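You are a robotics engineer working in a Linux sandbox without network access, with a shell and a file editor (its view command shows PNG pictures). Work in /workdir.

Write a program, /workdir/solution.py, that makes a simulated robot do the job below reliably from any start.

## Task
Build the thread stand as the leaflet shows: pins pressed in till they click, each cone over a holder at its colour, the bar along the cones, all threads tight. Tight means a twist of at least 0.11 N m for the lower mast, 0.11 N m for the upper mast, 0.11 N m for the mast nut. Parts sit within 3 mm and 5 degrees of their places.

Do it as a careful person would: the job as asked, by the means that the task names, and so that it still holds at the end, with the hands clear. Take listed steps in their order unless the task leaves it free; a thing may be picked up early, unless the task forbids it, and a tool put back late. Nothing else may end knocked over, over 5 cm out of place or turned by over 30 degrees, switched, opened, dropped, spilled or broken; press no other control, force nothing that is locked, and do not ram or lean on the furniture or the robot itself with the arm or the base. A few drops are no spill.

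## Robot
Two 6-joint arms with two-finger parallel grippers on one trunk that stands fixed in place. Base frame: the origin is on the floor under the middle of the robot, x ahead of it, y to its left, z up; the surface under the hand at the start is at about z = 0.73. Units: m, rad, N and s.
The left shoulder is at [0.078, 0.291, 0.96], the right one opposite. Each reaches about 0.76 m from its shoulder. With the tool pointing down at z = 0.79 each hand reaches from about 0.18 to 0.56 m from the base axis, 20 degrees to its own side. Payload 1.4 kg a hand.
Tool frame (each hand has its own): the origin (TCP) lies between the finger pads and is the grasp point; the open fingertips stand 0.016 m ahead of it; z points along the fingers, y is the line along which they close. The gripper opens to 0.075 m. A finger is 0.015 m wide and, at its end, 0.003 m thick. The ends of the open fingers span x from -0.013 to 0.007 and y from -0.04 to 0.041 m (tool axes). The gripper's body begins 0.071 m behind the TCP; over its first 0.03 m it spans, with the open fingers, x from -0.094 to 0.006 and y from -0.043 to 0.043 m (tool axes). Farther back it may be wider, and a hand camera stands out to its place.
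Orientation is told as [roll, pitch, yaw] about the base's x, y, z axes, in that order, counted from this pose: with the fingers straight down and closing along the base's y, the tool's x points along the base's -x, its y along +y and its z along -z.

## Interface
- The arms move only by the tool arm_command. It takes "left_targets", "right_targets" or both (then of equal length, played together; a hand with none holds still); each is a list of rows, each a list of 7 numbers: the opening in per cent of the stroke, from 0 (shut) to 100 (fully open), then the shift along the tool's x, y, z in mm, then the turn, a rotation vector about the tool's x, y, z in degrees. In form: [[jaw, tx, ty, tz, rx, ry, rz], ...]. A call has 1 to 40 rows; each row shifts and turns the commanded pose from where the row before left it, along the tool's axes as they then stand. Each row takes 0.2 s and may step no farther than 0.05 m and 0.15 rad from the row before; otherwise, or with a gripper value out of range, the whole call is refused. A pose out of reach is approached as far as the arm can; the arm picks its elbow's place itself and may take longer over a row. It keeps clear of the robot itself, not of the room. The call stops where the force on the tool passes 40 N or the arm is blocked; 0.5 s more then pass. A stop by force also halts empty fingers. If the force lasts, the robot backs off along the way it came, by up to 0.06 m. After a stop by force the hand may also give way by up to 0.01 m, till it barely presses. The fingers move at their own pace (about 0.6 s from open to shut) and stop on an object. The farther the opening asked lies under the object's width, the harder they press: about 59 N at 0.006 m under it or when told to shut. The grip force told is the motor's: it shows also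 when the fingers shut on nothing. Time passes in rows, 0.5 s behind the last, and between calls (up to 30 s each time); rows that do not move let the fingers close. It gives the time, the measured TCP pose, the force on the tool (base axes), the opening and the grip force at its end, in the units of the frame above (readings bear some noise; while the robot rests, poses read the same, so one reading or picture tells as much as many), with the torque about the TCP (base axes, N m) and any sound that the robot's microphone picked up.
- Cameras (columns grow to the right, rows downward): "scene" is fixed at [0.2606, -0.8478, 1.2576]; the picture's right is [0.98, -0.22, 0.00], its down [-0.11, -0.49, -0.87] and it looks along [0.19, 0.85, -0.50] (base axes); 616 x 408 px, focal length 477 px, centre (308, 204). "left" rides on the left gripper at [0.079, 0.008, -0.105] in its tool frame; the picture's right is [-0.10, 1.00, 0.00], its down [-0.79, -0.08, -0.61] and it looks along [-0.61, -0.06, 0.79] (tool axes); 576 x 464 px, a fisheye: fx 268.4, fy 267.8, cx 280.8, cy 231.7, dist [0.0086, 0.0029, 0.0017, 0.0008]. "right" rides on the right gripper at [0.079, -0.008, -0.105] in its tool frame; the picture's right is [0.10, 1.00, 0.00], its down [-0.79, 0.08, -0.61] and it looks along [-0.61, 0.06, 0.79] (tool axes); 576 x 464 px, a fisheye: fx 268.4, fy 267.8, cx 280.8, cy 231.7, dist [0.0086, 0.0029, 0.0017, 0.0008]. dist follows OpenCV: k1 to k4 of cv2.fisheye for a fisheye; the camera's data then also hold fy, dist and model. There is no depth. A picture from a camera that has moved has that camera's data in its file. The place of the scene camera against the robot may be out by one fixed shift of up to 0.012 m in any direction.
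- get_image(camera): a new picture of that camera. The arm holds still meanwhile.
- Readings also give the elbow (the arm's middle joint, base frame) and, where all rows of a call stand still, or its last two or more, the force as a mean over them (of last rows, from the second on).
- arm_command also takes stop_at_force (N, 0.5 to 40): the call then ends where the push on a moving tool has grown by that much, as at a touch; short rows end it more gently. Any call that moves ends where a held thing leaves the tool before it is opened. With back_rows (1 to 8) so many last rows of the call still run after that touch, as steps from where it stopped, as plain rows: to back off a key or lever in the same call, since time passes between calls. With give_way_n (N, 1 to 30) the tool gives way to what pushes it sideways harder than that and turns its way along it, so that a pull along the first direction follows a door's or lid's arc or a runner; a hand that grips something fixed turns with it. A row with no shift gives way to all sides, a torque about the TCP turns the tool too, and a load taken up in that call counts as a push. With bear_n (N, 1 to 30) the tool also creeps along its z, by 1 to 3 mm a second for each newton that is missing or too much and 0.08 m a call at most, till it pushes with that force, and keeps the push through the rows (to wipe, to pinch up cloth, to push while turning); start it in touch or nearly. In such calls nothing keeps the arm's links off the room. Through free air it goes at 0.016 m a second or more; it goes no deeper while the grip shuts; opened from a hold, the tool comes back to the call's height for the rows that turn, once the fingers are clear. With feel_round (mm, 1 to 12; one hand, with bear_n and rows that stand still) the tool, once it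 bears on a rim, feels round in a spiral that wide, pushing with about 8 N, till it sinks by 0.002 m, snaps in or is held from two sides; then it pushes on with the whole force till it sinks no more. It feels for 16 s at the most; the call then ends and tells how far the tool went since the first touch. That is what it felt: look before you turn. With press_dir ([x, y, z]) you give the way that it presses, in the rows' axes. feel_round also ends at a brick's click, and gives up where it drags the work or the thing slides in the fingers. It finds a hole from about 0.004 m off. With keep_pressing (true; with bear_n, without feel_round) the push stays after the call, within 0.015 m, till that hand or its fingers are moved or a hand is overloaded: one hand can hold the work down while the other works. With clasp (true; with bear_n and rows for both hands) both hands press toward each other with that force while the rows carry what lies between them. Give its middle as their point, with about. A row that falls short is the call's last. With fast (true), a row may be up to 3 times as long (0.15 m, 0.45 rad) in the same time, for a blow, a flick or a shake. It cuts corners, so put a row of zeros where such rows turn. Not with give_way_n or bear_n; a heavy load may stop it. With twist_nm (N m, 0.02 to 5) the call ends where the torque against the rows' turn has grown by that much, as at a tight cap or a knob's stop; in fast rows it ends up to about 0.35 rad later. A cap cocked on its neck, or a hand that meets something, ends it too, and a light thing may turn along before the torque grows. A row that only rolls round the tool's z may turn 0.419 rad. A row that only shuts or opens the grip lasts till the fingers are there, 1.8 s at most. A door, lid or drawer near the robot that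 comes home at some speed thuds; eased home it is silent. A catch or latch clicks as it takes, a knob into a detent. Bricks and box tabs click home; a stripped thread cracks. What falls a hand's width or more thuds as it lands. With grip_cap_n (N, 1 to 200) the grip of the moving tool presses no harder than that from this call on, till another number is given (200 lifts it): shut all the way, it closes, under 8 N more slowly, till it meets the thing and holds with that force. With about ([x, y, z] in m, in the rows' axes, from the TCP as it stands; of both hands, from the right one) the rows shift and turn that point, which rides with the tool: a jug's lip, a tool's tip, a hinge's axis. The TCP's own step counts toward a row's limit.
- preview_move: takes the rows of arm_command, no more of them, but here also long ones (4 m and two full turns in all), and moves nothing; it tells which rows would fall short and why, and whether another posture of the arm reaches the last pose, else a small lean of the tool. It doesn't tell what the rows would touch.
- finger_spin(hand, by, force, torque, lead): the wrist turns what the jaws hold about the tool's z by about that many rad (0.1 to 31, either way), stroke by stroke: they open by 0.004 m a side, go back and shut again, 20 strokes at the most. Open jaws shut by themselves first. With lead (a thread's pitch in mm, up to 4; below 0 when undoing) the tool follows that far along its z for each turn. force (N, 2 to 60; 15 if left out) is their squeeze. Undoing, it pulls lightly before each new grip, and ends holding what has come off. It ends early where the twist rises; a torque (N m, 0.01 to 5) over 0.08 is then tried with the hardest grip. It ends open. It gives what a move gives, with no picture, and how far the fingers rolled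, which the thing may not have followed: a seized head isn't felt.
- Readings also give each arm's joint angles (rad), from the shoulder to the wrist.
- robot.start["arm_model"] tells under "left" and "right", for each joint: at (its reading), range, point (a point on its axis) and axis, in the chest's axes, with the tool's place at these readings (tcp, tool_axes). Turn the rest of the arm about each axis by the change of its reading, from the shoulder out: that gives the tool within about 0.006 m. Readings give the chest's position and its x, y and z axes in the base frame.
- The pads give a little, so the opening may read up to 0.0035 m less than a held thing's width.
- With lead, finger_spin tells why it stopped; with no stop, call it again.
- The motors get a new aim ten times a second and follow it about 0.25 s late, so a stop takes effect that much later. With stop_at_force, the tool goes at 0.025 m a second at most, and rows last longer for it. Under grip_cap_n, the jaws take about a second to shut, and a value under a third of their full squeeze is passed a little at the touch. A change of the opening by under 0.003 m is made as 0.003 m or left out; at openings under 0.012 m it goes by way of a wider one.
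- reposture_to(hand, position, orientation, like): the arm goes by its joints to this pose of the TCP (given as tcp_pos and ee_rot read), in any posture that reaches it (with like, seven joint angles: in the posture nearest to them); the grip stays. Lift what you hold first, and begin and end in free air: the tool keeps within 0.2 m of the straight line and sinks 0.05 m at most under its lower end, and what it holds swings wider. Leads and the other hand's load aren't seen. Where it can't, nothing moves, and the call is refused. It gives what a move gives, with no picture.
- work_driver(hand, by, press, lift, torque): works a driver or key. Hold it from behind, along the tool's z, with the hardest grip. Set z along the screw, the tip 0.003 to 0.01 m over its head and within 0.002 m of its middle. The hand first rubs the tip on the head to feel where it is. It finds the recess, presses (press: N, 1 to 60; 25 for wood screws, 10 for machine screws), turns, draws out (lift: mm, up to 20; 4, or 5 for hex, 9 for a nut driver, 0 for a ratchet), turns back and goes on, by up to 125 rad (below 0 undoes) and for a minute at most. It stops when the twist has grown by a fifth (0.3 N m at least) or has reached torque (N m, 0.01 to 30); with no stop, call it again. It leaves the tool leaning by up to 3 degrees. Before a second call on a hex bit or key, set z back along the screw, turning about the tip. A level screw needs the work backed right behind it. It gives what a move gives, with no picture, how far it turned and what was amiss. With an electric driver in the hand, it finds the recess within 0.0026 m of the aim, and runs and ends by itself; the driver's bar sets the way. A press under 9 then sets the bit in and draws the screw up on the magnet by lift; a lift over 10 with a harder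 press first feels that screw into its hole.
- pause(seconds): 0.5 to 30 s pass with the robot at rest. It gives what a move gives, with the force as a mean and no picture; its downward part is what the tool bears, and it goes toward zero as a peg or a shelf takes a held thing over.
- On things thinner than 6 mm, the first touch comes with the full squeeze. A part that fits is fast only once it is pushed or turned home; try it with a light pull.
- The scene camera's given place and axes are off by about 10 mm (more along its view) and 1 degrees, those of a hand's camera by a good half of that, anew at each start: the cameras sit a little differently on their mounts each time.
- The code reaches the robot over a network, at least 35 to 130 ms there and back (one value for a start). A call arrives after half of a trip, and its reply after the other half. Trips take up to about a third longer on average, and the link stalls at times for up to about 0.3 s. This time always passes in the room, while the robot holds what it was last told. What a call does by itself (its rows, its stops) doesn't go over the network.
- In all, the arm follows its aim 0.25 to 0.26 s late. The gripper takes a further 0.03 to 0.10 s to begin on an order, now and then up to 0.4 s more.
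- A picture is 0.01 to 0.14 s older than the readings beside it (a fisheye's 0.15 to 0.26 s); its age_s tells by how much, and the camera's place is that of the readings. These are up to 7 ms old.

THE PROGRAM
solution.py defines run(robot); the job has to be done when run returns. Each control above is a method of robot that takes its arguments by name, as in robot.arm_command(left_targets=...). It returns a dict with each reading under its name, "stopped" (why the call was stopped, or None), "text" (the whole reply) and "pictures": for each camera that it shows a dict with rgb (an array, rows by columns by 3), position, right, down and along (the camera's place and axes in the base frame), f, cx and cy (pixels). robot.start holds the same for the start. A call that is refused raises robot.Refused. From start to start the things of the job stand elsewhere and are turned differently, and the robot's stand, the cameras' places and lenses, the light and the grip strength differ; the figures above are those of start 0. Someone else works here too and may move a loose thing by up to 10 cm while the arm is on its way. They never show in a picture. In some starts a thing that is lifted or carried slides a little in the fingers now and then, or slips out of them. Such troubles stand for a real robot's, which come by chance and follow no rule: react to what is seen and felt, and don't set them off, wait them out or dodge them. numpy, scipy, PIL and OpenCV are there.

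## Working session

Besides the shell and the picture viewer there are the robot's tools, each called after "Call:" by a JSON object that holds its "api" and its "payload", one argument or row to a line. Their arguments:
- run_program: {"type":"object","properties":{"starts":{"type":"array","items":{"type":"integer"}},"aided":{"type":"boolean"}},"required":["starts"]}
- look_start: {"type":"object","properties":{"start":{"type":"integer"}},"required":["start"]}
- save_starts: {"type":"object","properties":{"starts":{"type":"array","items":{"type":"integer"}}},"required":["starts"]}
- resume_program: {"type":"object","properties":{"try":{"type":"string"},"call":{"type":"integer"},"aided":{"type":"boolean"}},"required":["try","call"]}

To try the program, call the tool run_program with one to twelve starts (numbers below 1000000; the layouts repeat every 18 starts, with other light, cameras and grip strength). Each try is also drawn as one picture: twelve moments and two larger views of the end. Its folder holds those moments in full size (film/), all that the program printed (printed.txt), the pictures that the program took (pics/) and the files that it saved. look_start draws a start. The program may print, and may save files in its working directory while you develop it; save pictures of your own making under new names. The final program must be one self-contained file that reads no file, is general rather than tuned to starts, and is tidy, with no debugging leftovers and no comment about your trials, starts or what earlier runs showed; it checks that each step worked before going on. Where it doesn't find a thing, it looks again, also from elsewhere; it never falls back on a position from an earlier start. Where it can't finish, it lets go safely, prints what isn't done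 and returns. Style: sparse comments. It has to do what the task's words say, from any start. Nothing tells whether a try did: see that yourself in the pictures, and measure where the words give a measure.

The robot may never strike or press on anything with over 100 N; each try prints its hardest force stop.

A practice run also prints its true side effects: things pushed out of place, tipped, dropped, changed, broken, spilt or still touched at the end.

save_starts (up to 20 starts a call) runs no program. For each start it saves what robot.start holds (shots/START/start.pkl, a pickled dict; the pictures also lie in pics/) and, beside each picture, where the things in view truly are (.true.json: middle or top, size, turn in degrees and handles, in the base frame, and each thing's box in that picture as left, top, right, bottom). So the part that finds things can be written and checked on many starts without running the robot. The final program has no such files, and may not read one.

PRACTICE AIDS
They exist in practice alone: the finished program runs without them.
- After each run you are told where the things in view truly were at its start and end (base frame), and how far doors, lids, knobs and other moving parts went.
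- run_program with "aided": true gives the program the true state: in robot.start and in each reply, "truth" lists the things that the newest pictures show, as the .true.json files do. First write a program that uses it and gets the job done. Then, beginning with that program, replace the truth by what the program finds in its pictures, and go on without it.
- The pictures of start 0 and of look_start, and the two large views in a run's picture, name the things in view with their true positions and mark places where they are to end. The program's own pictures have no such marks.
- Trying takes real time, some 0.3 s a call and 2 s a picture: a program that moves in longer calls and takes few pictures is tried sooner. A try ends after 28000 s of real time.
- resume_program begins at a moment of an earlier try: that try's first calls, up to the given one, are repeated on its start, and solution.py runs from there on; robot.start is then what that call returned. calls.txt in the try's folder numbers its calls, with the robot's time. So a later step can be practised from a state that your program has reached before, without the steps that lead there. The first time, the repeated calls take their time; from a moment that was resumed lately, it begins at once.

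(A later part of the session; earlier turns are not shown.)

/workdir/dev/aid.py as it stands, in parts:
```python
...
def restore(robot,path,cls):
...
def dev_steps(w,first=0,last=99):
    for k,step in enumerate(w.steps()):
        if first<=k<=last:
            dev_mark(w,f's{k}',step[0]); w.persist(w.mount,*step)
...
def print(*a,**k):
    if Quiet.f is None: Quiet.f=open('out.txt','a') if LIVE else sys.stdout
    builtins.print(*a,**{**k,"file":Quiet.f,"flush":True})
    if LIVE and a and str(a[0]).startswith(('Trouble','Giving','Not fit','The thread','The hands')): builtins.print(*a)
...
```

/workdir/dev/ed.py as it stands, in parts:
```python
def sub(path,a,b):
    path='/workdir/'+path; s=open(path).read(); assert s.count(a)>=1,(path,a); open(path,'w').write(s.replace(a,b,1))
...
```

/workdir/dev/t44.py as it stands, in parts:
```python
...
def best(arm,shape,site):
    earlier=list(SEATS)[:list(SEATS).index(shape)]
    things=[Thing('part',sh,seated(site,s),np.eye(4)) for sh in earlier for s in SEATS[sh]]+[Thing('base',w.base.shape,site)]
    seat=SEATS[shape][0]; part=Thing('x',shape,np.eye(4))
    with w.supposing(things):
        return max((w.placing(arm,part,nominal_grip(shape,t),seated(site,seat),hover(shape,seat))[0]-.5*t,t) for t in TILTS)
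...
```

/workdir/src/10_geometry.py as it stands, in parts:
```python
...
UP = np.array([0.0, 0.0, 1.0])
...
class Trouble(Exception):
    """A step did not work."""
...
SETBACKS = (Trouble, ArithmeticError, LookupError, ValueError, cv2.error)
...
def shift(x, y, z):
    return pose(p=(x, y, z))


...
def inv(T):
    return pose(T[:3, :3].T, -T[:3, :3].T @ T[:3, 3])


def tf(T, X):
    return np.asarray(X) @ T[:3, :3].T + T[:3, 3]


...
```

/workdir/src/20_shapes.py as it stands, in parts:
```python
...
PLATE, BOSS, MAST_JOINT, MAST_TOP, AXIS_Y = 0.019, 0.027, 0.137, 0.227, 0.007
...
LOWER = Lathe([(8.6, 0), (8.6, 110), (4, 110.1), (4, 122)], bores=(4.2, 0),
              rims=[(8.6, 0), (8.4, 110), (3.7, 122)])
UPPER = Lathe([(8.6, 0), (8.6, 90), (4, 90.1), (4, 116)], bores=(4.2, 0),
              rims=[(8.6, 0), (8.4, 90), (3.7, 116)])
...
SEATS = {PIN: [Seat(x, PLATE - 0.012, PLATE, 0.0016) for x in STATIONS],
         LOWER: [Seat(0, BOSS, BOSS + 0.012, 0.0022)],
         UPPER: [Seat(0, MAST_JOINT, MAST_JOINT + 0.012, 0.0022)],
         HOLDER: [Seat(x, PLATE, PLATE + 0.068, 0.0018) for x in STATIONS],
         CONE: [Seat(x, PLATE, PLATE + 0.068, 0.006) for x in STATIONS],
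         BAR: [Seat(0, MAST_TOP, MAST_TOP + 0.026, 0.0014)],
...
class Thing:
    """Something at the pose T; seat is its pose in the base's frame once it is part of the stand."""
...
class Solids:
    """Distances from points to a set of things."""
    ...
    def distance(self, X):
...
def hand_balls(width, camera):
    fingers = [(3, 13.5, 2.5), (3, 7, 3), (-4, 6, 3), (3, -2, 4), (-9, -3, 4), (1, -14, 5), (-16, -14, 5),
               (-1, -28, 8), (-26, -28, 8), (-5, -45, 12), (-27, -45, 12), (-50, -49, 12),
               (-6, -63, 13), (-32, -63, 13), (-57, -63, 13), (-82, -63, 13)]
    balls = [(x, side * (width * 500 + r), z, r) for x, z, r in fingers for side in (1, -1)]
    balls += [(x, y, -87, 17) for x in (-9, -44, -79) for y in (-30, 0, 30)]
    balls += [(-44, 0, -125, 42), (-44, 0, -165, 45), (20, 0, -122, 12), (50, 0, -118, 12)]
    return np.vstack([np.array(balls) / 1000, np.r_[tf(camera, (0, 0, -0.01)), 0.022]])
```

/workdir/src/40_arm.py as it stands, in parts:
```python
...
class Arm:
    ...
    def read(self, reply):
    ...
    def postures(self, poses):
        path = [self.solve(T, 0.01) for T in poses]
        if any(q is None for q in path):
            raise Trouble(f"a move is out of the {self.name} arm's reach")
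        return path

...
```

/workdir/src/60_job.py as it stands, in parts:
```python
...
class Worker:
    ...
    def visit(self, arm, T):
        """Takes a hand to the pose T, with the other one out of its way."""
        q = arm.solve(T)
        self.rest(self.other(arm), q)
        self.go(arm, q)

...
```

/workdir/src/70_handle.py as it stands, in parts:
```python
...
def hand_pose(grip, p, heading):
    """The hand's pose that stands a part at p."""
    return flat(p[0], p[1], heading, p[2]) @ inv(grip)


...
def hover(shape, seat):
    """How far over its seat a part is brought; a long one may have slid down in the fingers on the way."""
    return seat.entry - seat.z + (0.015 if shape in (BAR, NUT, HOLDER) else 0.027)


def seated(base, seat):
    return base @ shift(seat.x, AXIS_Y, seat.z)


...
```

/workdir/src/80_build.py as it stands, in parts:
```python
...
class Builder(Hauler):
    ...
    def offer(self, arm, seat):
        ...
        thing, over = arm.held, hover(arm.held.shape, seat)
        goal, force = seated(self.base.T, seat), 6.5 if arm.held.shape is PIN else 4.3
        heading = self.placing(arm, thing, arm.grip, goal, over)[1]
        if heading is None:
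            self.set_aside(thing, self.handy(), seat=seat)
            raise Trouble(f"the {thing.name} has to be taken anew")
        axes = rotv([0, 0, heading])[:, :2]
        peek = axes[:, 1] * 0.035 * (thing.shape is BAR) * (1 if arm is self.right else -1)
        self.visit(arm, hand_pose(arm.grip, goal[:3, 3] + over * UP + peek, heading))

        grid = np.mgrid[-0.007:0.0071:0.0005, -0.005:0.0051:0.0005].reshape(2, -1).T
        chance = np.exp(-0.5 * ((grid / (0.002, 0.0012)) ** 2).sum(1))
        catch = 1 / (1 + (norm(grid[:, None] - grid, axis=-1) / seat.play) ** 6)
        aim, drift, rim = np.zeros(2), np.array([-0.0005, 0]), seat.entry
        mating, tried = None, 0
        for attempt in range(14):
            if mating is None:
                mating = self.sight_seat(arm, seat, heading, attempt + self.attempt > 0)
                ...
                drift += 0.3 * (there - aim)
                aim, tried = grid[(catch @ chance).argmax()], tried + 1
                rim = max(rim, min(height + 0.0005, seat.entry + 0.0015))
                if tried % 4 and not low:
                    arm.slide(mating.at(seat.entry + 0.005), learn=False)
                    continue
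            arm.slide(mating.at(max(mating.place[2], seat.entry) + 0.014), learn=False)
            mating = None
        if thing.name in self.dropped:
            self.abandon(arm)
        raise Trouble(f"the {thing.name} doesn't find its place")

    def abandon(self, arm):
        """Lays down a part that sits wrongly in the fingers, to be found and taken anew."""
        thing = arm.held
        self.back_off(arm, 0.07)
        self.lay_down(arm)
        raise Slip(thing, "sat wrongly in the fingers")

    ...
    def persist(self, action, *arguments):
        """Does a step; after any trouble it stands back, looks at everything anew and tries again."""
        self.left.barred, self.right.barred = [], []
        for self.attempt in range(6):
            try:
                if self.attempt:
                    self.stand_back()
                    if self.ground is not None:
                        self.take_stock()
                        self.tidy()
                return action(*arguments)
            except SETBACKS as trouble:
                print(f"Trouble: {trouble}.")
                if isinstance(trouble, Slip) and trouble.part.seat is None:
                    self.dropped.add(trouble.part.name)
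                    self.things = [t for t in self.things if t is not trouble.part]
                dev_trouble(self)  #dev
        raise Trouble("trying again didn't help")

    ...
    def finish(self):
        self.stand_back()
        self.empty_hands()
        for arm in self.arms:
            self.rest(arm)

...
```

```bash
cd /workdir && cp /tmp/final_v3.py solution.py; for s in 220 238 256; do echo == $s; awk '/MARK s6 /,/MARK s10 /' runs/056_start$s/out.txt | grep -E "MARK|plan|peck|held|sight cone stand|sunk|Trouble" | cut -c1-200; done
```

```text
== 220
MARK s6 cone holder t=0 checkpoint s6 call 445 real 454 cpu 52
  #445 plan 1.79 ('right', 'cone holder', 0.35, 0.6720077172393103)
  #457 held -2.7 0.9 cone holder [-0.1  -0.03  0.96  0.01  0.11 -0.  ] score 0.46 n 70 share 0.80 ([0.475, -0.23], 0.833, -29.0, 0)
  #457 sight cone stand base [-0.05  0.57  0.26  0.08 -0.03  0.07] score 0.59 n 516 share 0.91 ([0.534, -0.096], 0.73, 70.0, 0)
  #465 peck 0 [0. 0.] [-1.53 -0.22] -4.03 1.70
  #466 sunk -13.54 10.00
MARK s7 cone holder t=0 checkpoint s7 call 472 real 476 cpu 53
  #472 plan 1.61 ('right', 'cone holder', 0.62, 0.4559322641643484)
  #482 held -4.0 1.3 cone holder [-0.01  0.3   1.23 -0.02  0.1  -0.  ] score 0.45 n 71 share 0.82 ([0.505, -0.151], 0.833, 177.0, 1)
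  #482 sight cone stand base [-1.76  1.22  0.34  0.21 -0.03  0.02] score 0.61 n 324 share 0.87 ([0.534, -0.096], 0.73, 70.0, 0)
  #487 peck 0 [0. 0.] [-0.25  1.51] -3.26 0.50
  #488 sunk -12.70 10.00
MARK s8 cone holder t=0 checkpoint s8 call 494 real 498 cpu 54
  #494 plan 1.38 ('left', 'cone holder', 0.8, -0.19534836370388484)
  #503 held -1.6 -0.8 cone holder [ 0.25 -0.22 -0.8  -0.05  0.37  0.  ] score 0.78 n 59 share 0.83 ([0.551, -0.028], 0.829, -155.0, 1)
  #503 sight cone stand base [-0.71  1.53  0.16  0.24  0.2  -0.49] score 0.61 n 373 share 0.87 ([0.534, -0.096], 0.73, 70.0, 0)
  #511 peck 0 [0. 0.] [-2.49 -2.22] -9.53 2.10
  #511 sunk -9.53 10.00
MARK s9 cone holder t=0 checkpoint s9 call 517 real 523 cpu 56
  #517 plan 1.69 ('left', 'cone holder', 0.62, 0.13145862223610233)
  #529 held -2.8 0.8 cone holder [ 0.24 -0.17  0.8   0.01  0.18  0.  ] score 0.54 n 73 share 0.84 ([0.576, 0.045], 0.829, -121.0, 1)
  #529 sight cone stand base [-0.81  1.01  0.92  0.17  0.27 -0.21] score 0.60 n 496 share 0.89 ([0.534, -0.096], 0.73, 70.0, 0)
  #534 peck 0 [0. 0.] [1.12 1.97] -4.28 0.90
  #535 sunk -19.71 10.00
MARK s10 red thread cone t=0 checkpoint s10 call 540 real 547 cpu 57
== 238
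MARK s6 cone holder t=0 checkpoint s6 call 508 real 506 cpu 47
  #508 plan 1.64 ('right', 'cone holder', 0.7199999999999999, 1.003921891439431)
  #519 held -3.2 0.8 cone holder [-0.42  0.15  0.81  0.01  0.17  0.  ] score 0.67 n 58 share 0.82 ([0.414, -0.292], 0.83, -144.0, 0)
  #519 sight cone stand base [-1.68  1.21  0.77 -0.1   0.15 -0.18] score 0.72 n 588 share 1.00 ([0.456, -0.154], 0.73, 76.0, 0)
  #524 peck 0 [0. 0.] [-3.69  0.4 ] -6.21 1.80
  #525 sunk -12.81 10.00
MARK s7 cone holder t=0 checkpoint s7 call 530 real 531 cpu 49
  #530 plan -inf None
  #539 held -3.1 1.1 cone holder [ 0.56  0.01  1.17  0.01  0.08 -0.  ] score 0.53 n 70 share 0.81 ([0.395, 0.23], 0.758, -108.0, 1)
  #560 held -3.8 0.8 cone holder [-0.77  0.05  0.87  0.02 -0.12  0.  ] score 0.59 n 58 share 0.82 ([0.432, -0.216], 0.829, -94.0, 1)
  #560 sight cone stand base [ 0.    1.7   0.84  0.06 -0.06  0.15] score 0.66 n 342 share 0.87 ([0.456, -0.154], 0.73, 76.0, 0)
  #564 peck 0 [0. 0.] [-2.24  3.  ] -4.57 2.40
  #565 sunk -11.81 10.00
MARK s8 cone holder t=0 checkpoint s8 call 571 real 574 cpu 53
  #571 plan 1.49 ('left', 'cone holder', 0.62, -0.6269755331549706)
Trouble: the cone holder has been moved.
  #592 plan 1.57 ('left', 'cone holder', 0.62, 0.0393943571630807)
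  #601 held -2.7 0.4 cone holder [-0.2   0.24  0.41  0.01  0.17 -0.  ] score 0.67 n 73 share 0.84 ([0.464, -0.089], 0.828, 98.0, 1)
  #604 sight cone stand base [ 0.09  0.8   1.22  0.22  0.17 -0.53] score 0.63 n 293 share 0.71 ([0.456, -0.154], 0.73, 76.0, 0)
  #612 peck 0 [0. 0.] [-3.22 -1.14] -5.96 2.70
  #613 sunk -18.75 10.00
MARK s9 cone holder t=0 checkpoint s9 call 618 real 629 cpu 63
  #618 plan 1.67 ('left', 'cone holder', 0.5, -0.7725124226981542)
  #626 held -3.1 -0.2 cone holder [-0.49 -0.03 -0.07 -0.    0.09  0.  ] score 0.46 n 72 share 0.83 ([0.48, -0.011], 0.828, -4.0, 2)
  #626 sight cone stand base [ 0.68 -1.05  0.86  0.11  0.12 -0.2 ] score 0.52 n 490 share 0.84 ([0.456, -0.154], 0.73, 76.0, 0)
  #633 peck 0 [0. 0.] [-3.28  0.03] -7.88 0.80
  #634 sunk -16.34 10.00
MARK s10 red thread cone t=0 checkpoint s10 call 640 real 660 cpu 65
== 256
MARK s6 cone holder t=0 checkpoint s6 call 490 real 476 cpu 48
  #490 plan 1.63 ('right', 'cone holder', 0.7199999999999999, 1.0036331954223476)
  #501 held -3.0 0.8 cone holder [-0.56  0.07  0.8   0.02  0.17  0.  ] score 0.69 n 56 share 0.80 ([0.409, -0.29], 0.828, -143.0, 0)
  #501 sight cone stand base [-1.59  2.21  1.98 -0.17  0.02 -0.07] score 0.72 n 579 share 0.94 ([0.451, -0.155], 0.73, 76.0, 0)
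  #509 peck 0 [0. 0.] [-2.86 -0.1 ] -5.57 1.60
  #510 sunk -13.21 10.00
MARK s7 cone holder t=0 checkpoint s7 call 515 real 502 cpu 50
  #515 plan -inf None
  #525 held -2.9 0.6 cone holder [-0.06 -0.06  0.67  0.01  0.11 -0.  ] score 0.54 n 70 share 0.80 ([0.396, 0.255], 0.761, -104.0, 0)
  #542 held -3.4 0.1 cone holder [-0.69 -0.01  0.01 -0.04  0.14  0.  ] score 0.63 n 56 share 0.80 ([0.43, -0.219], 0.83, -103.0, 1)
  #542 sight cone stand base [ 0.46  2.86  1.84  0.07 -0.15  0.19] score 0.63 n 296 share 0.89 ([0.451, -0.155], 0.73, 76.0, 0)
  #547 peck 0 [0. 0.] [-1.41  1.13] -4.29 1.10
  #548 sunk -13.01 10.00
MARK s8 cone holder t=0 checkpoint s8 call 553 real 540 cpu 54
  #553 plan 1.49 ('left', 'cone holder', 0.62, -0.6265982012618392)
  #563 held -2.9 0.6 cone holder [-0.43  0.12  0.58  0.01  0.17  0.  ] score 0.63 n 71 share 0.82 ([0.46, -0.089], 0.83, 135.0, 0)
  #563 sight cone stand base [-0.12  0.64  1.19  0.28  0.18 -0.26] score 0.75 n 257 share 0.70 ([0.451, -0.155], 0.73, 76.0, 0)
  #570 peck 0 [0. 0.] [ 0.07 -0.57] -3.56 -0.60
  #571 sunk -18.59 10.00
MARK s9 cone holder t=0 checkpoint s9 call 576 real 563 cpu 56
  #576 plan 1.61 ('left', 'cone holder', 0.62, -0.7708163654661689)
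  #585 held -3.1 1.1 cone holder [-0.15  0.13  1.12  0.02  0.11 -0.  ] score 0.64 n 71 share 0.82 ([0.478, -0.01], 0.832, 24.0, 0)
  #585 sight cone stand base [ 0.58 -0.56  0.78  0.05  0.13 -0.01] score 0.64 n 482 share 0.86 ([0.451, -0.155], 0.73, 76.0, 0)
  #588 peck 0 [0. 0.] [-0.93  0.42] -4.76 0.90
  #589 sunk -17.80 10.00
MARK s10 red thread cone t=0 checkpoint s10 call 595 real 587 cpu 57
```

View /workdir/runs/055_start220/film/08_1221s.png

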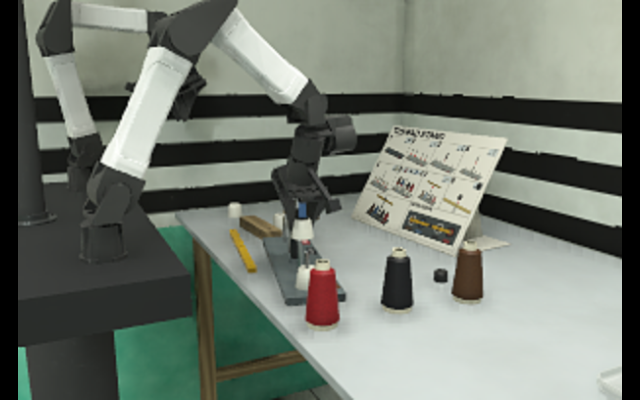

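```bash
cd /workdir && ls runs/055_start220/pics | grep right.png | tr '\n' ' ' | cut -c1-1800; echo; cat >> dev/t54.py <<'EOF'
    H=inv(T)@best.T
    for z in (.14,.17,.2,.22,.25):
        print('   mast z',z,'in tool',tf(H,(0,AXIS_Y,z))*1e3)
    hb=hand_balls(.041,arm.cal.nominal); S=Solids([Thing('p',sh,seated(best.T,SEATS[sh][0])) for sh in (LOWER,UPPER)])
    dd=S.distance(tf(T,hb[:,:3]))-hb[:,3]; print('   gap',dd.min()*1e3,hb[dd.argmin()]*1e3)
EOF
sed -n 1,20p dev/off.py
```

```text
000_right.png 016_right.png 019_right.png 021_right.png 023_right.png 043_right.png 045_right.png 048_right.png 050_right.png 053_right.png 055_right.png 070_right.png 072_right.png 074_right.png 077_right.png 080_right.png 088_right.png 094_right.png 096_right.png 1004_right.png 1013_right.png 1022_right.png 1031_right.png 1041_right.png 1050_right.png 105_right.png 1071_right.png 1110_right.png 111_right.png 1124_right.png 1135_right.png 113_right.png 1146_right.png 1158_right.png 1169_right.png 1180_right.png 1191_right.png 1202_right.png 1213_right.png 121_right.png 1237_right.png 1249_right.png 1258_right.png 1267_right.png 126_right.png 1276_right.png 1286_right.png 1295_right.png 1304_right.png 1313_right.png 1322_right.png 1331_right.png 1340_right.png 1349_right.png 1359_right.png 1380_right.png 1418_right.png 1457_right.png 1468_right.png 1479_right.png 148_right.png 1490_right.png 1501_right.png 1512_right.png 1526_right.png 1531_right.png 162_right.png 168_right.png 170_right.png 178_right.png 183_right.png 186_right.png 204_right.png 206_right.png 224_right.png 226_right.png 243_right.png 258_right.png 261_right.png 263_right.png 265_right.png 267_right.png 280_right.png 282_right.png 284_right.png 286_right.png 289_right.png 297_right.png 319_right.png 322_right.png 328_right.png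 369_right.png 579_right.png 588_right.png 599_right.png 601_right.png 608_right.png 616_right.png 630_right.png 650_right.png 689_right.png 730_right.png 766_right.png 779_right.png 820_right.png 862_right.png 901_right.png 928_right.png 940_right.png 949_right.png 958_right.png 967_right.png 976_right.png 986_right.png 995_right.png 

import glob,sys,time
for p in sorted(glob.glob('/workdir/src/*.py'))+['/workdir/dev/aid.py']: exec(compile(open(p).read(),p,'exec'))
SETS=sorted(glob.glob('/workdir/runs/0*/data.pk'))
def load(path):
    d=undump(path); w=d['w']; w.things=[]; G=w.base.T@inv(d['B0'])
    for v in d["sv"]+d["cv"]: revive(v); v.hands=[h+(None,None) if len(h)==4 else h for h in v.hands]; w.cover(v)
    T=truth_things(d['truth'])
    for t in d['truth']:
        if t['name']=='mast nut': T.append(Thing('mast nut',NUT,flat(*t['centre'][:2])))
    P=np.array([t.p for t in T if t.shape is PIN]); e=P[P[:,1].argmax()]-P[P[:,1].argmin()]
    T.append(Thing('pin rack',PIN_RACK,flat(*P.mean(0)[:2],math.atan2(e[1],e[0]))))
    P=np.array([t.p for t in T if t.shape in(LOWER,UPPER)]); e=P[1]-P[0]
    T.append(Thing('mast rack',MAST_RACK,flat(*P.mean(0)[:2],math.atan2(e[1],e[0]))))
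    for t in T: t.T=G@t.T
    d['things']=T; return d
```

```bash
cd /workdir && timeout 550 python3 dev/t54.py 608 616 940 1022 1258 1479
```

```text
608 tilt 0.50 holder 0.65 n74 base 0.61 n338 foot-pin [-10.13  -0.03  12.9 ] axis [ 0.63 -1.4  57.28] grip [15.09 -4.17 18.05] [-0.49 -0.01 -0.87]
   mast z 0.14 in tool [-68.89 -18.3   18.59]
   mast z 0.17 in tool [-83.46 -17.9   -7.63]
   mast z 0.2 in tool [-98.02 -17.49 -33.86]
   mast z 0.22 in tool [-107.72  -17.22  -51.34]
   mast z 0.25 in tool [-122.29  -16.82  -77.57]
   gap 10.899083394244142 [-82.  -33.5 -63.   13. ]
616 tilt 0.51 holder 0.69 n74 base 0.64 n335 foot-pin [-4.43 -0.23 14.71] axis [ 0.21 -0.78 57.29] grip [15.15 -4.2  18.02] [-0.49 -0.01 -0.87]
   mast z 0.14 in tool [-62.91 -18.08  17.94]
   mast z 0.17 in tool [-77.61 -18.02  -8.21]
   mast z 0.2 in tool [-92.31 -17.95 -34.36]
   mast z 0.22 in tool [-102.1  -17.9  -51.8]
   mast z 0.25 in tool [-116.8   -17.83  -77.95]
   gap 6.20068913492298 [-82.  -33.5 -63.   13. ]
940 tilt 0.48 holder 0.66 n74 base 0.67 n346 foot-pin [-0.67 -3.59 19.19] axis [ 1.48 -1.74 57.25] grip [16.75 -4.31 18.38] [-0.48  0.   -0.88]
   mast z 0.14 in tool [-56.72 -12.74  18.29]
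   mast z 0.17 in tool [-70.62 -11.6   -8.27]
   mast z 0.2 in tool [-84.52 -10.47 -34.83]
   mast z 0.22 in tool [-93.79  -9.72 -52.54]
   mast z 0.25 in tool [-107.69   -8.58  -79.1 ]
   gap 6.783963933283047 [-82.  -33.5 -63.   13. ]
1022 tilt 0.47 holder 0.72 n74 base 0.69 n337 foot-pin [-2.79 -2.97 19.05] axis [ 2.28 -1.29 57.24] grip [17.31 -4.24 18.68] [-0.49 -0.   -0.87]
   mast z 0.14 in tool [-57.88 -14.42  18.95]
   mast z 0.17 in tool [-71.64 -13.52  -7.69]
   mast z 0.2 in tool [-85.41 -12.62 -34.33]
   mast z 0.22 in tool [-94.58 -12.01 -52.09]
   mast z 0.25 in tool [-108.35  -11.11  -78.73]
   gap 5.387806274132356 [-82.  -33.5 -63.   13. ]
1258 tilt 0.45 holder 0.72 n75 base 0.64 n362 foot-pin [-5.29 -8.79 19.87] axis [ 3.04 -0.82 57.21] grip [18.44 -4.33 18.5 ] [-0.48 -0.   -0.88]
   mast z 0.14 in tool [-59.45 -11.18  19.6 ]
   mast z 0.17 in tool [-72.66 -10.48  -7.33]
   mast z 0.2 in tool [-85.86  -9.77 -34.25]
   mast z 0.22 in tool [-94.66  -9.3  -52.21]
   mast z 0.25 in tool [-107.87   -8.59  -79.14]
   gap 7.553609642706455 [-82.  -33.5 -63.   13. ]
1479 tilt 0.49 holder 0.65 n76 base 0.66 n314 foot-pin [-9.91  0.92  4.57] axis [ 1.86 -1.29 57.25] grip [19.66 -4.22 18.39] [-0.49 -0.02 -0.87]
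   mast z 0.14 in tool [-67.78 -19.39   9.33]
   mast z 0.17 in tool [-81.7  -19.06 -17.24]
   mast z 0.2 in tool [-95.62 -18.74 -43.82]
   mast z 0.22 in tool [-104.9   -18.52  -61.53]
   mast z 0.25 in tool [-118.82  -18.2   -88.11]
   gap 4.109786635838846 [-82.  -33.5 -63.   13. ]
```

View /workdir/runs/055_start220/pics/940_right.png

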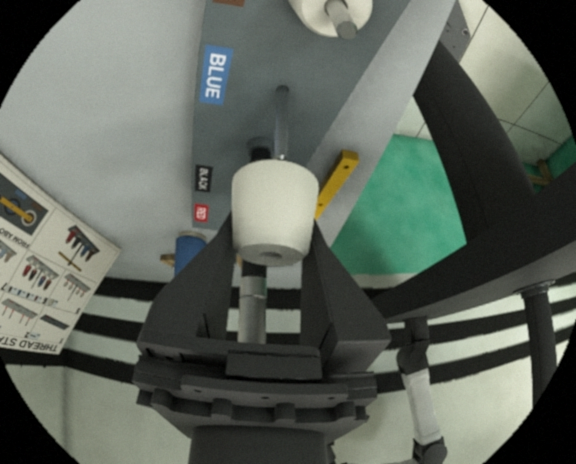

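```bash
cd /workdir && cp -r src /tmp/src_v3 && python3 - <<'EOF'
exec(open('dev/ed.py').read())
sub('src/20_shapes.py','''    balls += [(x, y, -87, 17) for x in (-9, -44, -79) for y in (-30, 0, 30)]
''','''    balls += [(x, side * width * 250, z, r) for x, z, r in fingers[-5::4] for side in (1, -1)]  # between their roots
    balls += [(x, y, -87, 17) for x in (-9, -44, -79) for y in (-30, 0, 30)]
''')
sub('src/80_build.py','''        self.visit(arm, hand_pose(arm.grip, goal[:3, 3] + over * UP + peek, heading))
''','''        approach = hand_pose(arm.grip, goal[:3, 3] + over * UP, heading)
        self.visit(arm, shift(*peek) @ approach)
''')
sub('src/80_build.py','''        if thing.name in self.dropped:
            self.abandon(arm)
        raise Trouble(f"the {thing.name} doesn't find its place")
''','''        if thing.name in self.dropped:
            self.abandon(arm)
        if self.attempt or tried < 7:
            arm.barred += arm.postures([approach])
        raise Trouble(f"the {thing.name} doesn't find its place")
''')
EOF
grep -n "hand_balls\|barred" src/*.py; cat dev/dry2.sh; grep -n "def set_aside" -A32 src/7*.py | cut -d- -f3- | cut -c1-140
```

```text
src/20_shapes.py:268:def hand_balls(width, camera):
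src/40_arm.py:111:        self.held, self.grip, self.barred = None, None, []
src/40_arm.py:139:        hand = hand_balls(max(self.width, self.jaw) if width is None else width, self.cal.mount)
src/60_job.py:36:            arm.barred += [] if q is None else [q]
src/70_handle.py:84:        if any(q is None for q in ends) or any(np.abs(ends[0] - q) @ REACH < 0.06 for q in arm.barred):
src/72_fallen.py:35:        T, tips = pose(R, pivot - height * R[:, 2]), hand_balls(gape, np.eye(4))[:10]
src/72_fallen.py:49:        X, Y = hand_balls(own, giver.cal.mount), hand_balls(widths[back], taker.cal.mount)
src/80_build.py:124:            arm.barred += arm.postures([approach])
src/80_build.py:347:        self.left.barred, self.right.barred = [], []
#!/bin/bash
# dry2.sh first last level
m=$(( ($1+$2)/2 )); cd /workdir
timeout ${T:-540} python3 dev/dry.py $1 $m $3 > /tmp/d1.txt 2>&1 &
timeout ${T:-540} python3 dev/dry.py $m $2 $3 > /tmp/d2.txt 2>&1; wait; cat /tmp/d1.txt /tmp/d2.txt | sed "s/'//g; s/rows [0-9]* aside//"
src/72_fallen.py:184:    def set_aside(self, thing, wish, keep_free=(), seat=None):
        """Stands a part on a free spot near wish."""
        if thing not in (self.left.held, self.right.held) and self.plan([thing]).arm is None:
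            thing.fallen = True
            self.take_up(thing)
        spot, there = self.parking(thing, wish, keep_free, seat)
        if spot is None:
            raise Trouble(f"there is no free spot for the {thing.name}")
        if there.arm.held is not thing:
            self.pick(there)
        self.put_down(there.arm, spot)

    def lay_down(self, arm):
        """Lets go of a part that can't be stood up, just over a free bit of the table."""
        thing = arm.held
        room = self.room(arm, alone=True)
        for spot, tilt in itertools.product(self.free_spots(thing, arm.T[:3, 3]), (0.2, 0.6, -0.2)):
            T = tool_pose(spot[:3, 3], arm.bearing(spot[:3, 3]), tilt)
            T = raised(T, max(TABLE + 0.008 - tf(T @ arm.grip, thing.shape.balls[:, :3])[:, 2].min(), 0.02))
            if self.reach(room, T, 0.03) > 0:
                self.visit(arm, raised(T, 0.03))
                arm.slide(T)
                return self.release(arm)
        raise Trouble(f"there is no free spot for the {thing.name}")

    def empty_hands(self):
        for arm in self.arms:
            if arm.held and arm.held.fallen:
                self.lay_down(arm)
            elif arm.held:
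                self.set_aside(arm.held, arm.T[:3, 3])

    def tidy(self):
```

```bash
cd /workdir && python3 - <<'EOF'
exec(open('dev/ed.py').read())
sub('src/20_shapes.py','''    balls += [(x, side * width * 250, z, r) for x, z, r in fingers[-5::4] for side in (1, -1)]  # between their roots
''','''    balls += [(x, side * width * 250, z, 13) for x, z in ((-50, -50), (-82, -63)) for side in (1, -1)]
''')
sub('src/80_build.py','''        if self.attempt or tried < 7:
''','''        if tried < 7 or self.attempt > 1:  # something is in the hand's way, so it will come from elsewhere
''')
sub('src/80_build.py','''        self.left.barred, self.right.barred = [], []
        for self.attempt in range(6):
            try:
''','''        for self.attempt in range(6):
            if self.attempt % 4 == 0:
                self.left.barred, self.right.barred = [], []
            try:
''')
EOF
cat dev/dry.py | head -70; (T=560 dev/dry2.sh 0 18 1) | cut -c1-220
```

```text
"""dry run of the planning: perfect arms, known things.  python3 dev/dry.py first last [level]"""
import os; os.environ['OMP_NUM_THREADS']=os.environ['OPENBLAS_NUM_THREADS']='1'
exec(open('/workdir/dev/off.py').read())
import traceback
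ALL=pickle.load(open('/workdir/dev/all.pk','rb')); VERB=os.environ.get('V')
def mk(n,T): return Thing(n,Base() if 'base' in n else KINDS[n].shape,T.copy())
def draw(things,title='',ground=None):
    im=np.full((330,520,3),255,np.uint8)
    def P(X): X=np.atleast_2d(X); return np.c_[260-X[:,1]*400,340-X[:,0]*400].astype(np.int32)
    for t in things:
        col={'red':(0,0,255),'blu':(255,0,0),'bro':(30,70,130),'bla':(0,0,0),'thr':(0,200,255),'mas':(255,0,255),'low':(0,0,0),'upp':(150,150,150)}.get(t.name[:3],(0,150,0))
        cv2.polylines(im,[cv2.convexHull(P(tf(t.T,np.vstack(t.shape.slices))))],True,col,2)
    if ground is not None: cv2.polylines(im,[P(ground[:,0])],True,(220,220,220),1)
    for y in(.3,-.3): cv2.circle(im,tuple(P([.06,y])[0]),4,(0,0,0),-1); cv2.circle(im,tuple(P([.06,y])[0]),240,(200,200,200),1)
    cv2.putText(im,title,(10,20),0,.5,(0,0,0),1); cv2.rectangle(im,(0,0),(519,329),(0,0,0)); return im
def groups(things):
    G=[[t] for t in things if t.shape not in FAST]
    for g in G: g+=[t for t in things if t.shape in FAST and t.seat is None and SLOTS[t.shape][0]==g[0].name]
    return G
def gap(g,things):
    rest=[t for t in things if t not in g]
    return min((Solids(rest).distance(tf(t.T,t.shape.balls[:,:3]))-t.shape.balls[:,3]).min() for t in g)
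def nudge(rng,g,things,far,turn,least=.012,lim=None):
    old=[t.T for t in g]
    for _ in range(50):
        a=rng.uniform(0,7); d=far*rng.uniform(.5,1); c=g[0].p
        M=shift(c[0]+d*math.cos(a),c[1]+d*math.sin(a),0)@flat(0,0,rng.uniform(-turn,turn),0)@shift(-c[0],-c[1],0)
        for t,T in zip(g,old): t.T=M@T
        if gap(g,things)>least and .2<g[0].p[0]<.72 and -.6<g[0].p[1]<.55 and (lim is None or g[0].p[1]<lim): return True
        for t,T in zip(g,old): t.T=T
def layout(seed,level):
    rng=np.random.default_rng(seed); things=[mk(*x) for x in ALL[seed%18]]
    if not any(t.shape is NUT for t in things):
        n=Thing('mast nut',NUT,np.eye(4)); things.append(n)
        while True:
            n.T=flat(rng.uniform(.28,.62),rng.uniform(-.36,.15))
            if gap([n],things)>.025: break
    if level:
        M=shift(rng.normal(0,.008*level),rng.normal(0,.015*level),0)@shift(.45,0,0)@flat(0,0,rng.normal(0,.02*level),0)@shift(-.45,0,0)
        for t in things: t.T=M@t.T
        for g in groups(things): nudge(rng,g,things,.02*level,.1*level,.02)
    return things,rng
def no_learn(*a): pass
class Dummy: T=np.eye(4)
def lying(s): return math.pi/2+min(np.arange(0,.3,.005),key=lambda a:tf(stance(s,math.pi/2+a),s.middle)[2])
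class Fit:
    score=0
    def __init__(s,*a): pass
class DryArm(Arm):
    def play(s,poses,jaws=None,**o):
        w=s.w; s.text,s.stopped='',None; w.calls+=1; w.rows+=len(poses)
        if 'twist_nm' in o and w.turned>THREADED[s.held.shape]/PITCH-.3: s.text='torque grew'; return False
        Q=[s.kin.ik(T) for T in poses]
        if any(q is None for q in Q): w.flag('UNREACH %s'%where()); raise Trouble('unreachable row')
        by=where()
        if 'go' not in by.split('<')[:2]:
            c=s.T@s.grip if s.held else s.T; p=c[:3,3]
            near=[t for t in w.things if t is s.held or t.shape in HOLDS and (norm((t.p-p)[:2])<.02 or t.shape is BAR and norm(t.p-p)<.08) or t is w.base and 'haul' in by]
            g=w.room(s,near,alone='pass_over' in by,load=False).clearance(Q[::2]).min()
            if g<-.004: w.flag('TOUCH %.0f %s'%(g*1e3,by))
        s.way=0.; s.q=Q[-1]; s.command=s.reading=poses[-1]
        if jaws: s.jaw=jaws[-1]
        if s.jaw: s.width=s.jaw
        elif s.held: s.width=HOLDS[s.held.shape].across-.001
        else: s.width=w.expect
        return True
    def realign(s): s.adrift=False
    def strain(s,*a): return np.zeros(6)
def where(): return '<'.join(f.name for f in traceback.extract_stack()[-3:-8:-1] if f.name not in('follow','slide'))
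_press=Mating.press
0 ok 26s  [site 0.53 0.44 bar legs 1, holder, nut] (1.21, d cone) moved pin block
1 ok 17s  [site 0.52 0.45 bar legs 1, cone] (1.4, d cone) moved cone holder
2 ok 20s  [site 0.54 0.41 bar legs 1, holder, holder, site 0.54 0.41 bar legs 1] (1.31, de bar) moved cone holder
3 ok 21s  [site 0.52 0.46 bar legs 1, cone, holder, holder, nut] (0.53, holder) moved black thread cone
4 ok 19s  [site 0.60 0.51 bar legs 1, holder, nut, cone] (1.23, de bar) moved cone holder
5 ok 22s  [site 0.54 0.48 bar legs 1, cone, holder, holder, nut] (0.47, holder) moved cone holder
6 ok 24s  [site 0.53 0.45 bar legs 1, holder, holder] (1.0, holder) moved pin block
7 ok 31s  [site 0.47 0.51 legs 1, holder, cone] (0.73, d cone) moved pin block
8 ok 22s  [site 0.52 0.45 bar legs 1, holder, holder, nut] (1.43, de bar) moved peg board
9 ok 25s  [site 0.48 0.50 bar legs 1, holder, nut] (1.18, st nut) moved pin block
10 ok 16s  [site 0.59 0.41 bar legs 1, cone, cone, holder] (0.92, st nut) moved pin block
11 ok 23s  [site 0.51 0.47 bar legs 1, cone, holder, holder, nut] (1.18, d cone) moved cone holder
12 ok 16s  [site 0.48 0.48 legs 1] (1.02, d cone) 
13 ok 17s  [site 0.56 0.42 bar legs 2, holder] (1.33, de bar) moved pin block
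14 ok 22s  [site 0.54 0.44 bar legs 1, cone, holder, holder, holder, nut, holder] (1.33, de bar) moved cone holder
15 ok 28s  [site 0.52 0.49 bar legs 1, cone, holder, nut, cone] (0.79, holder) moved blue thread cone
16 ok 25s  [site 0.47 0.50 bar legs 1] (1.16, holder) moved peg board
17 ok 29s  [site 0.54 0.44 bar legs 2, cone, site 0.54 0.43 bar legs 2, cone, holder, nut] (1.34, de bar) moved blue thread cone
```

```bash
cd /workdir && (T=1500 dev/dry2.sh 18 90 2) > /tmp/dry_new.txt 2>&1; grep -c " ok " /tmp/dry_new.txt; grep -v " ok " /tmp/dry_new.txt | cut -c1-300; grep -oE "\((-?[0-9.]+), [a-z ]+\)" /tmp/dry_new.txt | sort -t'(' -k2 -n | head -8
```

```text
Still running in the background as job /tmp/bash_jobs.1000/06b8984005b0 (pid 1090).
```

```bash
cat /tmp/bash_jobs.1000/06b8984005b0/stdout
```

```text
69
28 FAIL s4 157s  [site 0.70 0.61 legs 1, site 0.70 0.61 legs 0, bar, bar, bar, bar, bar, bar] (1.56, ol pin)  
      drawn: there is no free spot for the thread guide bar @set_aside<look_ahead<persist 
      s4: the lower mast cant be taken from where it lies @take_up<bring<bring<mount 
      s4: the lower mast cant be taken from where it lies @take_up<bring<mount<persist
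      drawn: there is no free spot for the thread guide bar @set_aside<look_ahead<persist
      bearings: the mast nut cant be taken from where it lies @take_up<set_aside<draw_in<persist
77 FAIL s4 256s  [site 0.53 0.48 bar legs 2, cone, cone, holder, holder, nut, site 0.53 0.48 legs 2, site 0.53 0.48 legs 2, site 0.53 0.48 legs 2, site 0.53 0.48 legs 2, site 0.53 0.48 legs 2, bar, bar, bar, bar, bar, bar, lay] (1.17, ol pin)  
      bearings: the base is out of reach @haul<haul<draw_in<persist 
      drawn: there is no free spot for the thread guide bar @set_aside<look_ahead<persist 
      s4: the lower mast cant be taken from where it lies @take_up<bring<bring<mount 
      s4: the lower mast cant be taken from where it lies @take_up<bring<mount<persist
84 FAIL s9 107s  [site 0.43 0.50 legs 0, holder] (1.48, holder) moved pin block 
      s9: the cone holder cant be taken from where it lies @take_up<bring<bring<mount 
      s9: the cone holder cant be taken from where it lies @take_up<bring<mount<persist
(0.2, holder)
(0.61, de bar)
(0.67, holder)
(0.71, holder)
(0.76, holder)
(0.89, st nut)
(0.91, d cone)
(0.91, holder)
```

```bash
cd /workdir && mkdir -p /tmp/old/dev && sed 's#/workdir/src/#/tmp/src_v3/#' dev/off.py > /tmp/old/dev/off.py && sed 's#/workdir/dev/off.py#/tmp/old/dev/off.py#' dev/dry.py > /tmp/old/dev/dry.py && (timeout 400 python3 /tmp/old/dev/dry.py 84 85 2 > /tmp/a.txt 2>&1 & timeout 400 python3 /tmp/old/dev/dry.py 28 29 2 > /tmp/b.txt 2>&1; wait); cut -c1-220 /tmp/a.txt /tmp/b.txt; cat src/75_haul.py | sed -n 1,150p
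```

```text
84 FAIL s9 106s rows 3003 aside ['site 0.43 0.50 legs 0', 'holder'] (1.49, 'holder') moved pin block 
      s9: the cone holder can't be taken from where it lies @take_up<bring<bring<mount 
      s9: the cone holder can't be taken from where it lies @take_up<bring<mount<persist
28 FAIL s4 166s rows 1645 aside ['site 0.70 0.61 legs 1', 'site 0.70 0.61 legs 0', 'bar', 'bar', 'bar', 'bar', 'bar', 'bar'] (1.56, 'ol pin')  
      drawn: there is no free spot for the thread guide bar @set_aside<look_ahead<persist 
      s4: the lower mast can't be taken from where it lies @take_up<bring<bring<mount 
      s4: the lower mast can't be taken from where it lies @take_up<bring<mount<persist


# ---------------------------------------------------------------- bringing the base within reach

Site = namedtuple("Site", "cost legs sweep bar in_way")


class Hauler(Retriever):
    def bar_spots(self):
        """Where the bar is, and where else it might lie in front of the base, with the cost of moving it there."""
        for bar in self.loose("thread guide bar"):
            yield 0, bar
            places = itertools.product(np.arange(0.26, 0.5, 0.015), np.arange(-8, 8) * 0.02, range(70, 111, 10))
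            for x, y, yaw in places:
                spot = Thing(bar.name, BAR, flat(x, y, yaw * DEG))
                if self.on_table(tf(spot.T, BAR.core / 2), -0.005).all() \
                        and self.on_table(tf(spot.T, BAR.core), -0.03).all():
                    yield 1 + abs(y) + 0.003 * abs(yaw - 90), spot

    def ways_in(self):
        """Ways to draw the base nearer, straight or sideways first: their legs and the ground that they sweep."""
        start = self.base.T
        yield [], [self.base]
        for x, y in itertools.product(np.arange(0.43, start[0, 3], 0.01), np.arange(-16, 13) * 0.01):
            T = flat(x, y, yaw_of(start))
            if self.on_table(tf(T, corners(-0.18, 0.18, -0.04, 0.04, 0)), -0.01).all():
                for legs in [[T]] + [[flat(start[0, 3], y, yaw_of(start)), T]] * int(abs(y - start[1, 3]) > 0.03):
                    yield legs, [Thing("way", self.base.shape, a + s * (b - a)) for a, b in zip([start] + legs, legs)
                                 for s in np.linspace(0.15, 1, 6 // len(legs))]

    def bar_tilt(self, T):
        """How far a hand has to lean to get the bar onto the mast of a base at T; over 0.8 it can't pick it up so."""
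        seat = SEATS[BAR][0]
        top = raised(seated(T, seat), hover(BAR, seat))
        return next((tilt for tilt in TILTS for arm in self.arms for turn in (0, math.pi)
                     if arm.solve(top @ flat(0, 0, turn, 0) @ inv(nominal_grip(BAR, tilt)), 0.07) is not None), 1.2)

    def sites(self, reluctance):
        """Places for the base and the bar, best first; each move that they take costs."""
        others = [t for t in self.things if t is not self.base and t.shape is not BAR]
        owner = np.repeat(np.arange(len(others)), [len(t.shape.balls) for t in others])
        feet = np.vstack([tf(t.T, t.shape.balls[:, :3]) for t in others]) * LEVEL + (TABLE + 0.01) * UP
        radii = np.hstack([t.shape.balls[:, 3] for t in others])
        margin = np.minimum(0.02, Solids([self.base]).distance(feet) - radii - 0.002)
        fixed = {k for k, t in enumerate(others) if t.shape not in (NUT, HOLDER, CONE)}

        def touched(ground, margin):
            return set(owner[Solids(ground).distance(feet) - radii < margin])

        spots = [(moves, spot, touched([spot], 0.02) if moves else set()) for moves, spot in self.bar_spots()]
        spots = [spot for spot in spots if not spot[2] & fixed]
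        along = np.outer(np.linspace(-0.15, 0.15, 11), (1, 0, 0)) + 0.01 * UP
        X = np.array([tf(spot.T, along) for _, spot, _ in spots]).reshape(-1, len(along), 3)
        options = []
        for legs, sweep in self.ways_in():
            in_way, stud = touched(sweep, margin), self.stud(sweep[-1].T)
            if in_way & fixed:
                continue
            left, right = (arm.span(stud) for arm in self.arms)
            cost = max(left - 0.48, 0) + max(right - 0.5, 0) + 3 * max(left - 0.53, 0) + 0.02 * norm(stud - self.stud())
            cost += 2 * max(self.bar_tilt(shift(0.012, 0, 0) @ sweep[-1].T) - 0.69, 0)
            gaps = Solids(sweep).distance(X)
            free = np.flatnonzero((gaps.min(1) > 0.028) & (gaps[:, 3:8].min(1) > 0.045))
            for moves, spot, more in [spots[k] for k in free] if spots else [(0, None, set())]:
                moves += len(in_way | more) + 1.5 * len(legs)
                options.append(Site(cost + reluctance * moves, legs, sweep, spot, [others[k] for k in in_way | more]))
        return sorted(options, key=lambda site: site.cost)

    def stud_grip(self, arm, way):
        """The best way for an arm to take the base by its stud and draw it along way: merit, arm, grip, heading."""
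        room, p, best = self.room(arm, [self.base], alone=True, width=0.03), self.stud(), (-np.inf, arm, None, None)
        for tilt, aside in itertools.product(TILTS, np.arange(-45, 46, 15) * DEG):
            grip = inv(shift(0, 0, 0.0075) @ tool_pose((0, 0, 0), 0, tilt) @ shift(0, 0, -0.007))
            heading = arm.bearing(p) + aside
            if 1 - tilt > best[0]:
                merit = min(self.approach(room, grip, p + s * way, [heading], 0.035)[0] for s in (0, 0.5, 1)) - tilt
                best = max(best, (merit, arm, grip, heading), key=lambda option: option[0])
        return best

    def haul(self, way):
        """Draws the base a short way by its stud, lifting some of its weight."""
        merit, arm, grip, heading = max((self.stud_grip(arm, way) for arm in self.arms), key=lambda option: option[0])
        if merit == -np.inf:
            raise Trouble("the base is out of reach")
        arm.jaw = 0.03
        self.visit(arm, hand_pose(grip, self.stud() + 0.035 * UP, heading))
        view = self.look(arm)
        self.check_things(view)
        frame = self.sight(self.base, view)
        start, point = self.stud(frame), tf(grip, (0, 0, 0.0075))
        arm.slide(hand_pose(grip, start + 0.004 * UP, heading))
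        arm.settle(hand_pose(grip, start, heading), 0.0012, upright=1)
        arm.set_jaw(0)
        pull, moved = 9.0, np.zeros(3)
        for _ in range(40):
            rest = way - moved
            if norm(rest) < 0.008 or not 0.004 < arm.width < 0.012:
                break
            step = unit(rest) * min(norm(rest), 0.015)
            ran = arm.bear(hand_pose(grip, start + moved + step, heading), point, pull * (unit(rest) + 0.7 * UP))
            before, moved = moved, (tf(arm.T @ grip, (0, 0, 0)) - start) * LEVEL
            pull = float(np.clip(pull + 1.5 * (1 - (moved - before) @ step / (step @ step)), 3, 17)) if ran else 6.0
            dev_note(self, "pull %.1f" % pull, moved * 1000, (tf(arm.T @ grip, (0, 0, 0)) - start)[2] * 1000, arm.force, arm.width)  #dev
        arm.set_jaw(0.03)
        self.move_base(shift(*moved) @ frame)
        self.back_off(arm, 0.06)
        self.move_base(self.sight(self.base, self.look(arm)))

    def choose_site(self):
        """The best site for which the parts in the way can be taken and the bar can be got to its spot."""
        merits = {}
        for site in self.sites(0.015 * (1 + self.attempt)):
            merits.update({t: self.plan([t]).merit for t in site.in_way if t not in merits})
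            if any(merits[t] < 0.3 for t in site.in_way):
                continue
            if site.bar is None or site.bar in self.things:
                return site._replace(sweep=site.sweep + [site.bar] * bool(site.bar), bar=None)
            if site.bar not in merits and len(merits) < 60:
                with self.supposing([t for t in self.things if t not in site.in_way]):
                    merits[site.bar] = self.plan(self.loose(site.bar.name), site.bar.T).merit
            if merits.get(site.bar, 0) > 0.4:
                return site._replace(sweep=site.sweep + [site.bar])
        return Site(0, [], [], None, [])

    def draw_in(self):
        """Clears the way and draws the base to where both hands can work on it."""
        self.empty_hands()
        _, legs, ground, spot, in_way = self.choose_site()
        self.site = legs[-1] if legs else None
        dev_note(self, "site", [T[:2, 3] for T in legs], [a.span(self.stud(self.site)) for a in self.arms], spot is not None and (spot.p, yaw_of(spot.T)), [t.name for t in in_way])  #dev
        for thing in sorted(in_way, key=lambda t: -t.shape.height):
            self.set_aside(thing, thing.p, ground)
        if spot:
            plan = self.plan(self.loose(spot.name), spot.T)
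            if plan.arm is None:
                raise Trouble("the bar can't be moved out of the base's way")
            self.pick(plan)
            self.put_down(plan.arm, spot.T)
        for T, _ in itertools.product(legs, range(4)):
            way = self.stud(T) - self.stud()
            if norm(way) > 0.015:
                self.haul(way / math.ceil(norm(way) / 0.13))

    def look_ahead(self):
        """Moves the parts that the stand would shut off by the time they are needed."""
        self.site = None
        for thing in [t for t in self.things if t.shape in (HOLDER, CONE, BAR, NUT) and t.seat is None]:
            later = self.prospect(thing, thing.T)
            if later < 0.4 and self.plan([thing]).merit > later + 0.7:
                self.set_aside(thing, thing.p)
```

```bash
cd /workdir && cat dev/build.py; grep -l "restore(" dev/*.py | tail -5; f=$(grep -l "restore(" dev/*.py | grep -v aid | tail -1); cat $f | head -30; grep MARK runs/056_start238/out.txt
```

```text
import sys,glob
parts=sorted(glob.glob('/workdir/src/*.py'))
txt='\n\n\n'.join(open(p).read().strip('\n') for p in parts).rstrip()+'\n'
if len(sys.argv)==1: txt=''.join(l for l in txt.splitlines(True) if not l.rstrip().endswith('#dev'))
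for extra in sys.argv[1:]: txt+='\n\n'+open('/workdir/dev/'+extra).read()
open('/workdir/solution.py','w').write(txt); compile(txt,'solution.py','exec')
dev/t35.py
dev/t44.py
dev/t45.py
dev/t50.py
dev/t51.py
exec(open('/workdir/dev/pics.py').read())
w=restore(R0,'/workdir/runs/052_start195/s11.ck',Builder); w.robot=type('R',(),dict(n=0,known={})); w.barred=[]
G=w.base.T@inv(flat(.461,.006,-107*DEG)); rng=np.random.default_rng(0)
cone=w.loose('blue thread cone')[0]; seat=w.steps()[11][1]; out=[]
for k in range(60):
    w.move_base(G@flat(.47+rng.normal(0,.005),.007+rng.normal(0,.005),(-106+rng.normal(0,1))*DEG));  cone.T=G@flat(.568+rng.normal(0,.01),-.049+rng.normal(0,.02))
    w.right.q=w.right.solve(tool_pose((.33,-.35,1.03),-.15,.4)); w.left.q=w.left.solve(tool_pose((.33,.35,1.03),.15,.4)); w.left.held=None
    p=w.plan([cone],seated(w.base.T,seat),hover(CONE,seat))
    if p.arm is None: continue
    arm=p.arm; arm.jaw=p.gape; q=arm.solve(raised(p.T@inv(p.grip),clear_height(CONE))); room=w.room(arm)
    t=time.time(); r=room.route(q); t=time.time()-t
    if r is None and len(sys.argv)>1: t=time.time(); r=room.route(q,float(sys.argv[1]),int(sys.argv[2])); t=time.time()-t; out.append('2nd')
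    out.append('%s %.1f'%(r and len(r),t))
print(out)
MARK bearings t=0 checkpoint bearings call 64 real 70 cpu 18
MARK drawn t=0 checkpoint drawn call 206 real 188 cpu 29
MARK s0 spool pin t=0 checkpoint s0 call 246 real 228 cpu 40
MARK s1 spool pin t=0 checkpoint s1 call 281 real 251 cpu 41
MARK s2 spool pin t=0 checkpoint s2 call 308 real 272 cpu 42
MARK s3 spool pin t=0 checkpoint s3 call 339 real 295 cpu 42
MARK s4 lower mast t=0 checkpoint s4 call 361 real 313 cpu 43
MARK s5 upper mast t=0 checkpoint s5 call 435 real 405 cpu 45
MARK s6 cone holder t=0 checkpoint s6 call 508 real 506 cpu 47
MARK s7 cone holder t=0 checkpoint s7 call 530 real 531 cpu 49
MARK s8 cone holder t=0 checkpoint s8 call 571 real 574 cpu 53
MARK s9 cone holder t=0 checkpoint s9 call 618 real 629 cpu 63
MARK s10 red thread cone t=0 checkpoint s10 call 640 real 660 cpu 65
MARK s11 black thread cone t=0 checkpoint s11 call 666 real 690 cpu 66
MARK s12 blue thread cone t=0 checkpoint s12 call 689 real 709 cpu 67
MARK s13 brown thread cone t=0 checkpoint s13 call 726 real 753 cpu 72
MARK s14 thread guide bar t=0 checkpoint s14 call 746 real 774 cpu 73
MARK s15 mast nut t=0 checkpoint s15 call 777 real 805 cpu 74
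MARK s16 t=0 checkpoint s16 call 867 real 1082 cpu 77
```

```bash
cd /workdir && cat > dev/t56.py <<'EOF'
_sight=Builder.sight_seat
def _blocked(self,arm,seat,heading,doubtful):
    if self.attempt==0:
        approach=hand_pose(arm.grip,seated(self.base.T,seat)[:3,3]+hover(arm.held.shape,seat)*UP,heading)
        arm.barred+=arm.postures([approach]); print('  first heading',arm.name,heading)
        raise Trouble('blocked (test)')
    print('  then heading',arm.name,heading)
    return _sight(self,arm,seat,heading,doubtful)
Builder.sight_seat=_blocked
def run(robot):
    w=restore(robot,'/workdir/runs/056_start238/s6.ck',Builder)
    try:
        dev_steps(w,6); w.persist(w.true_up)
    except SETBACKS as t: print('Giving up',t)
    w.finish()
EOF
python3 dev/build.py aid.py t56.py
```

```text
(no output)
```

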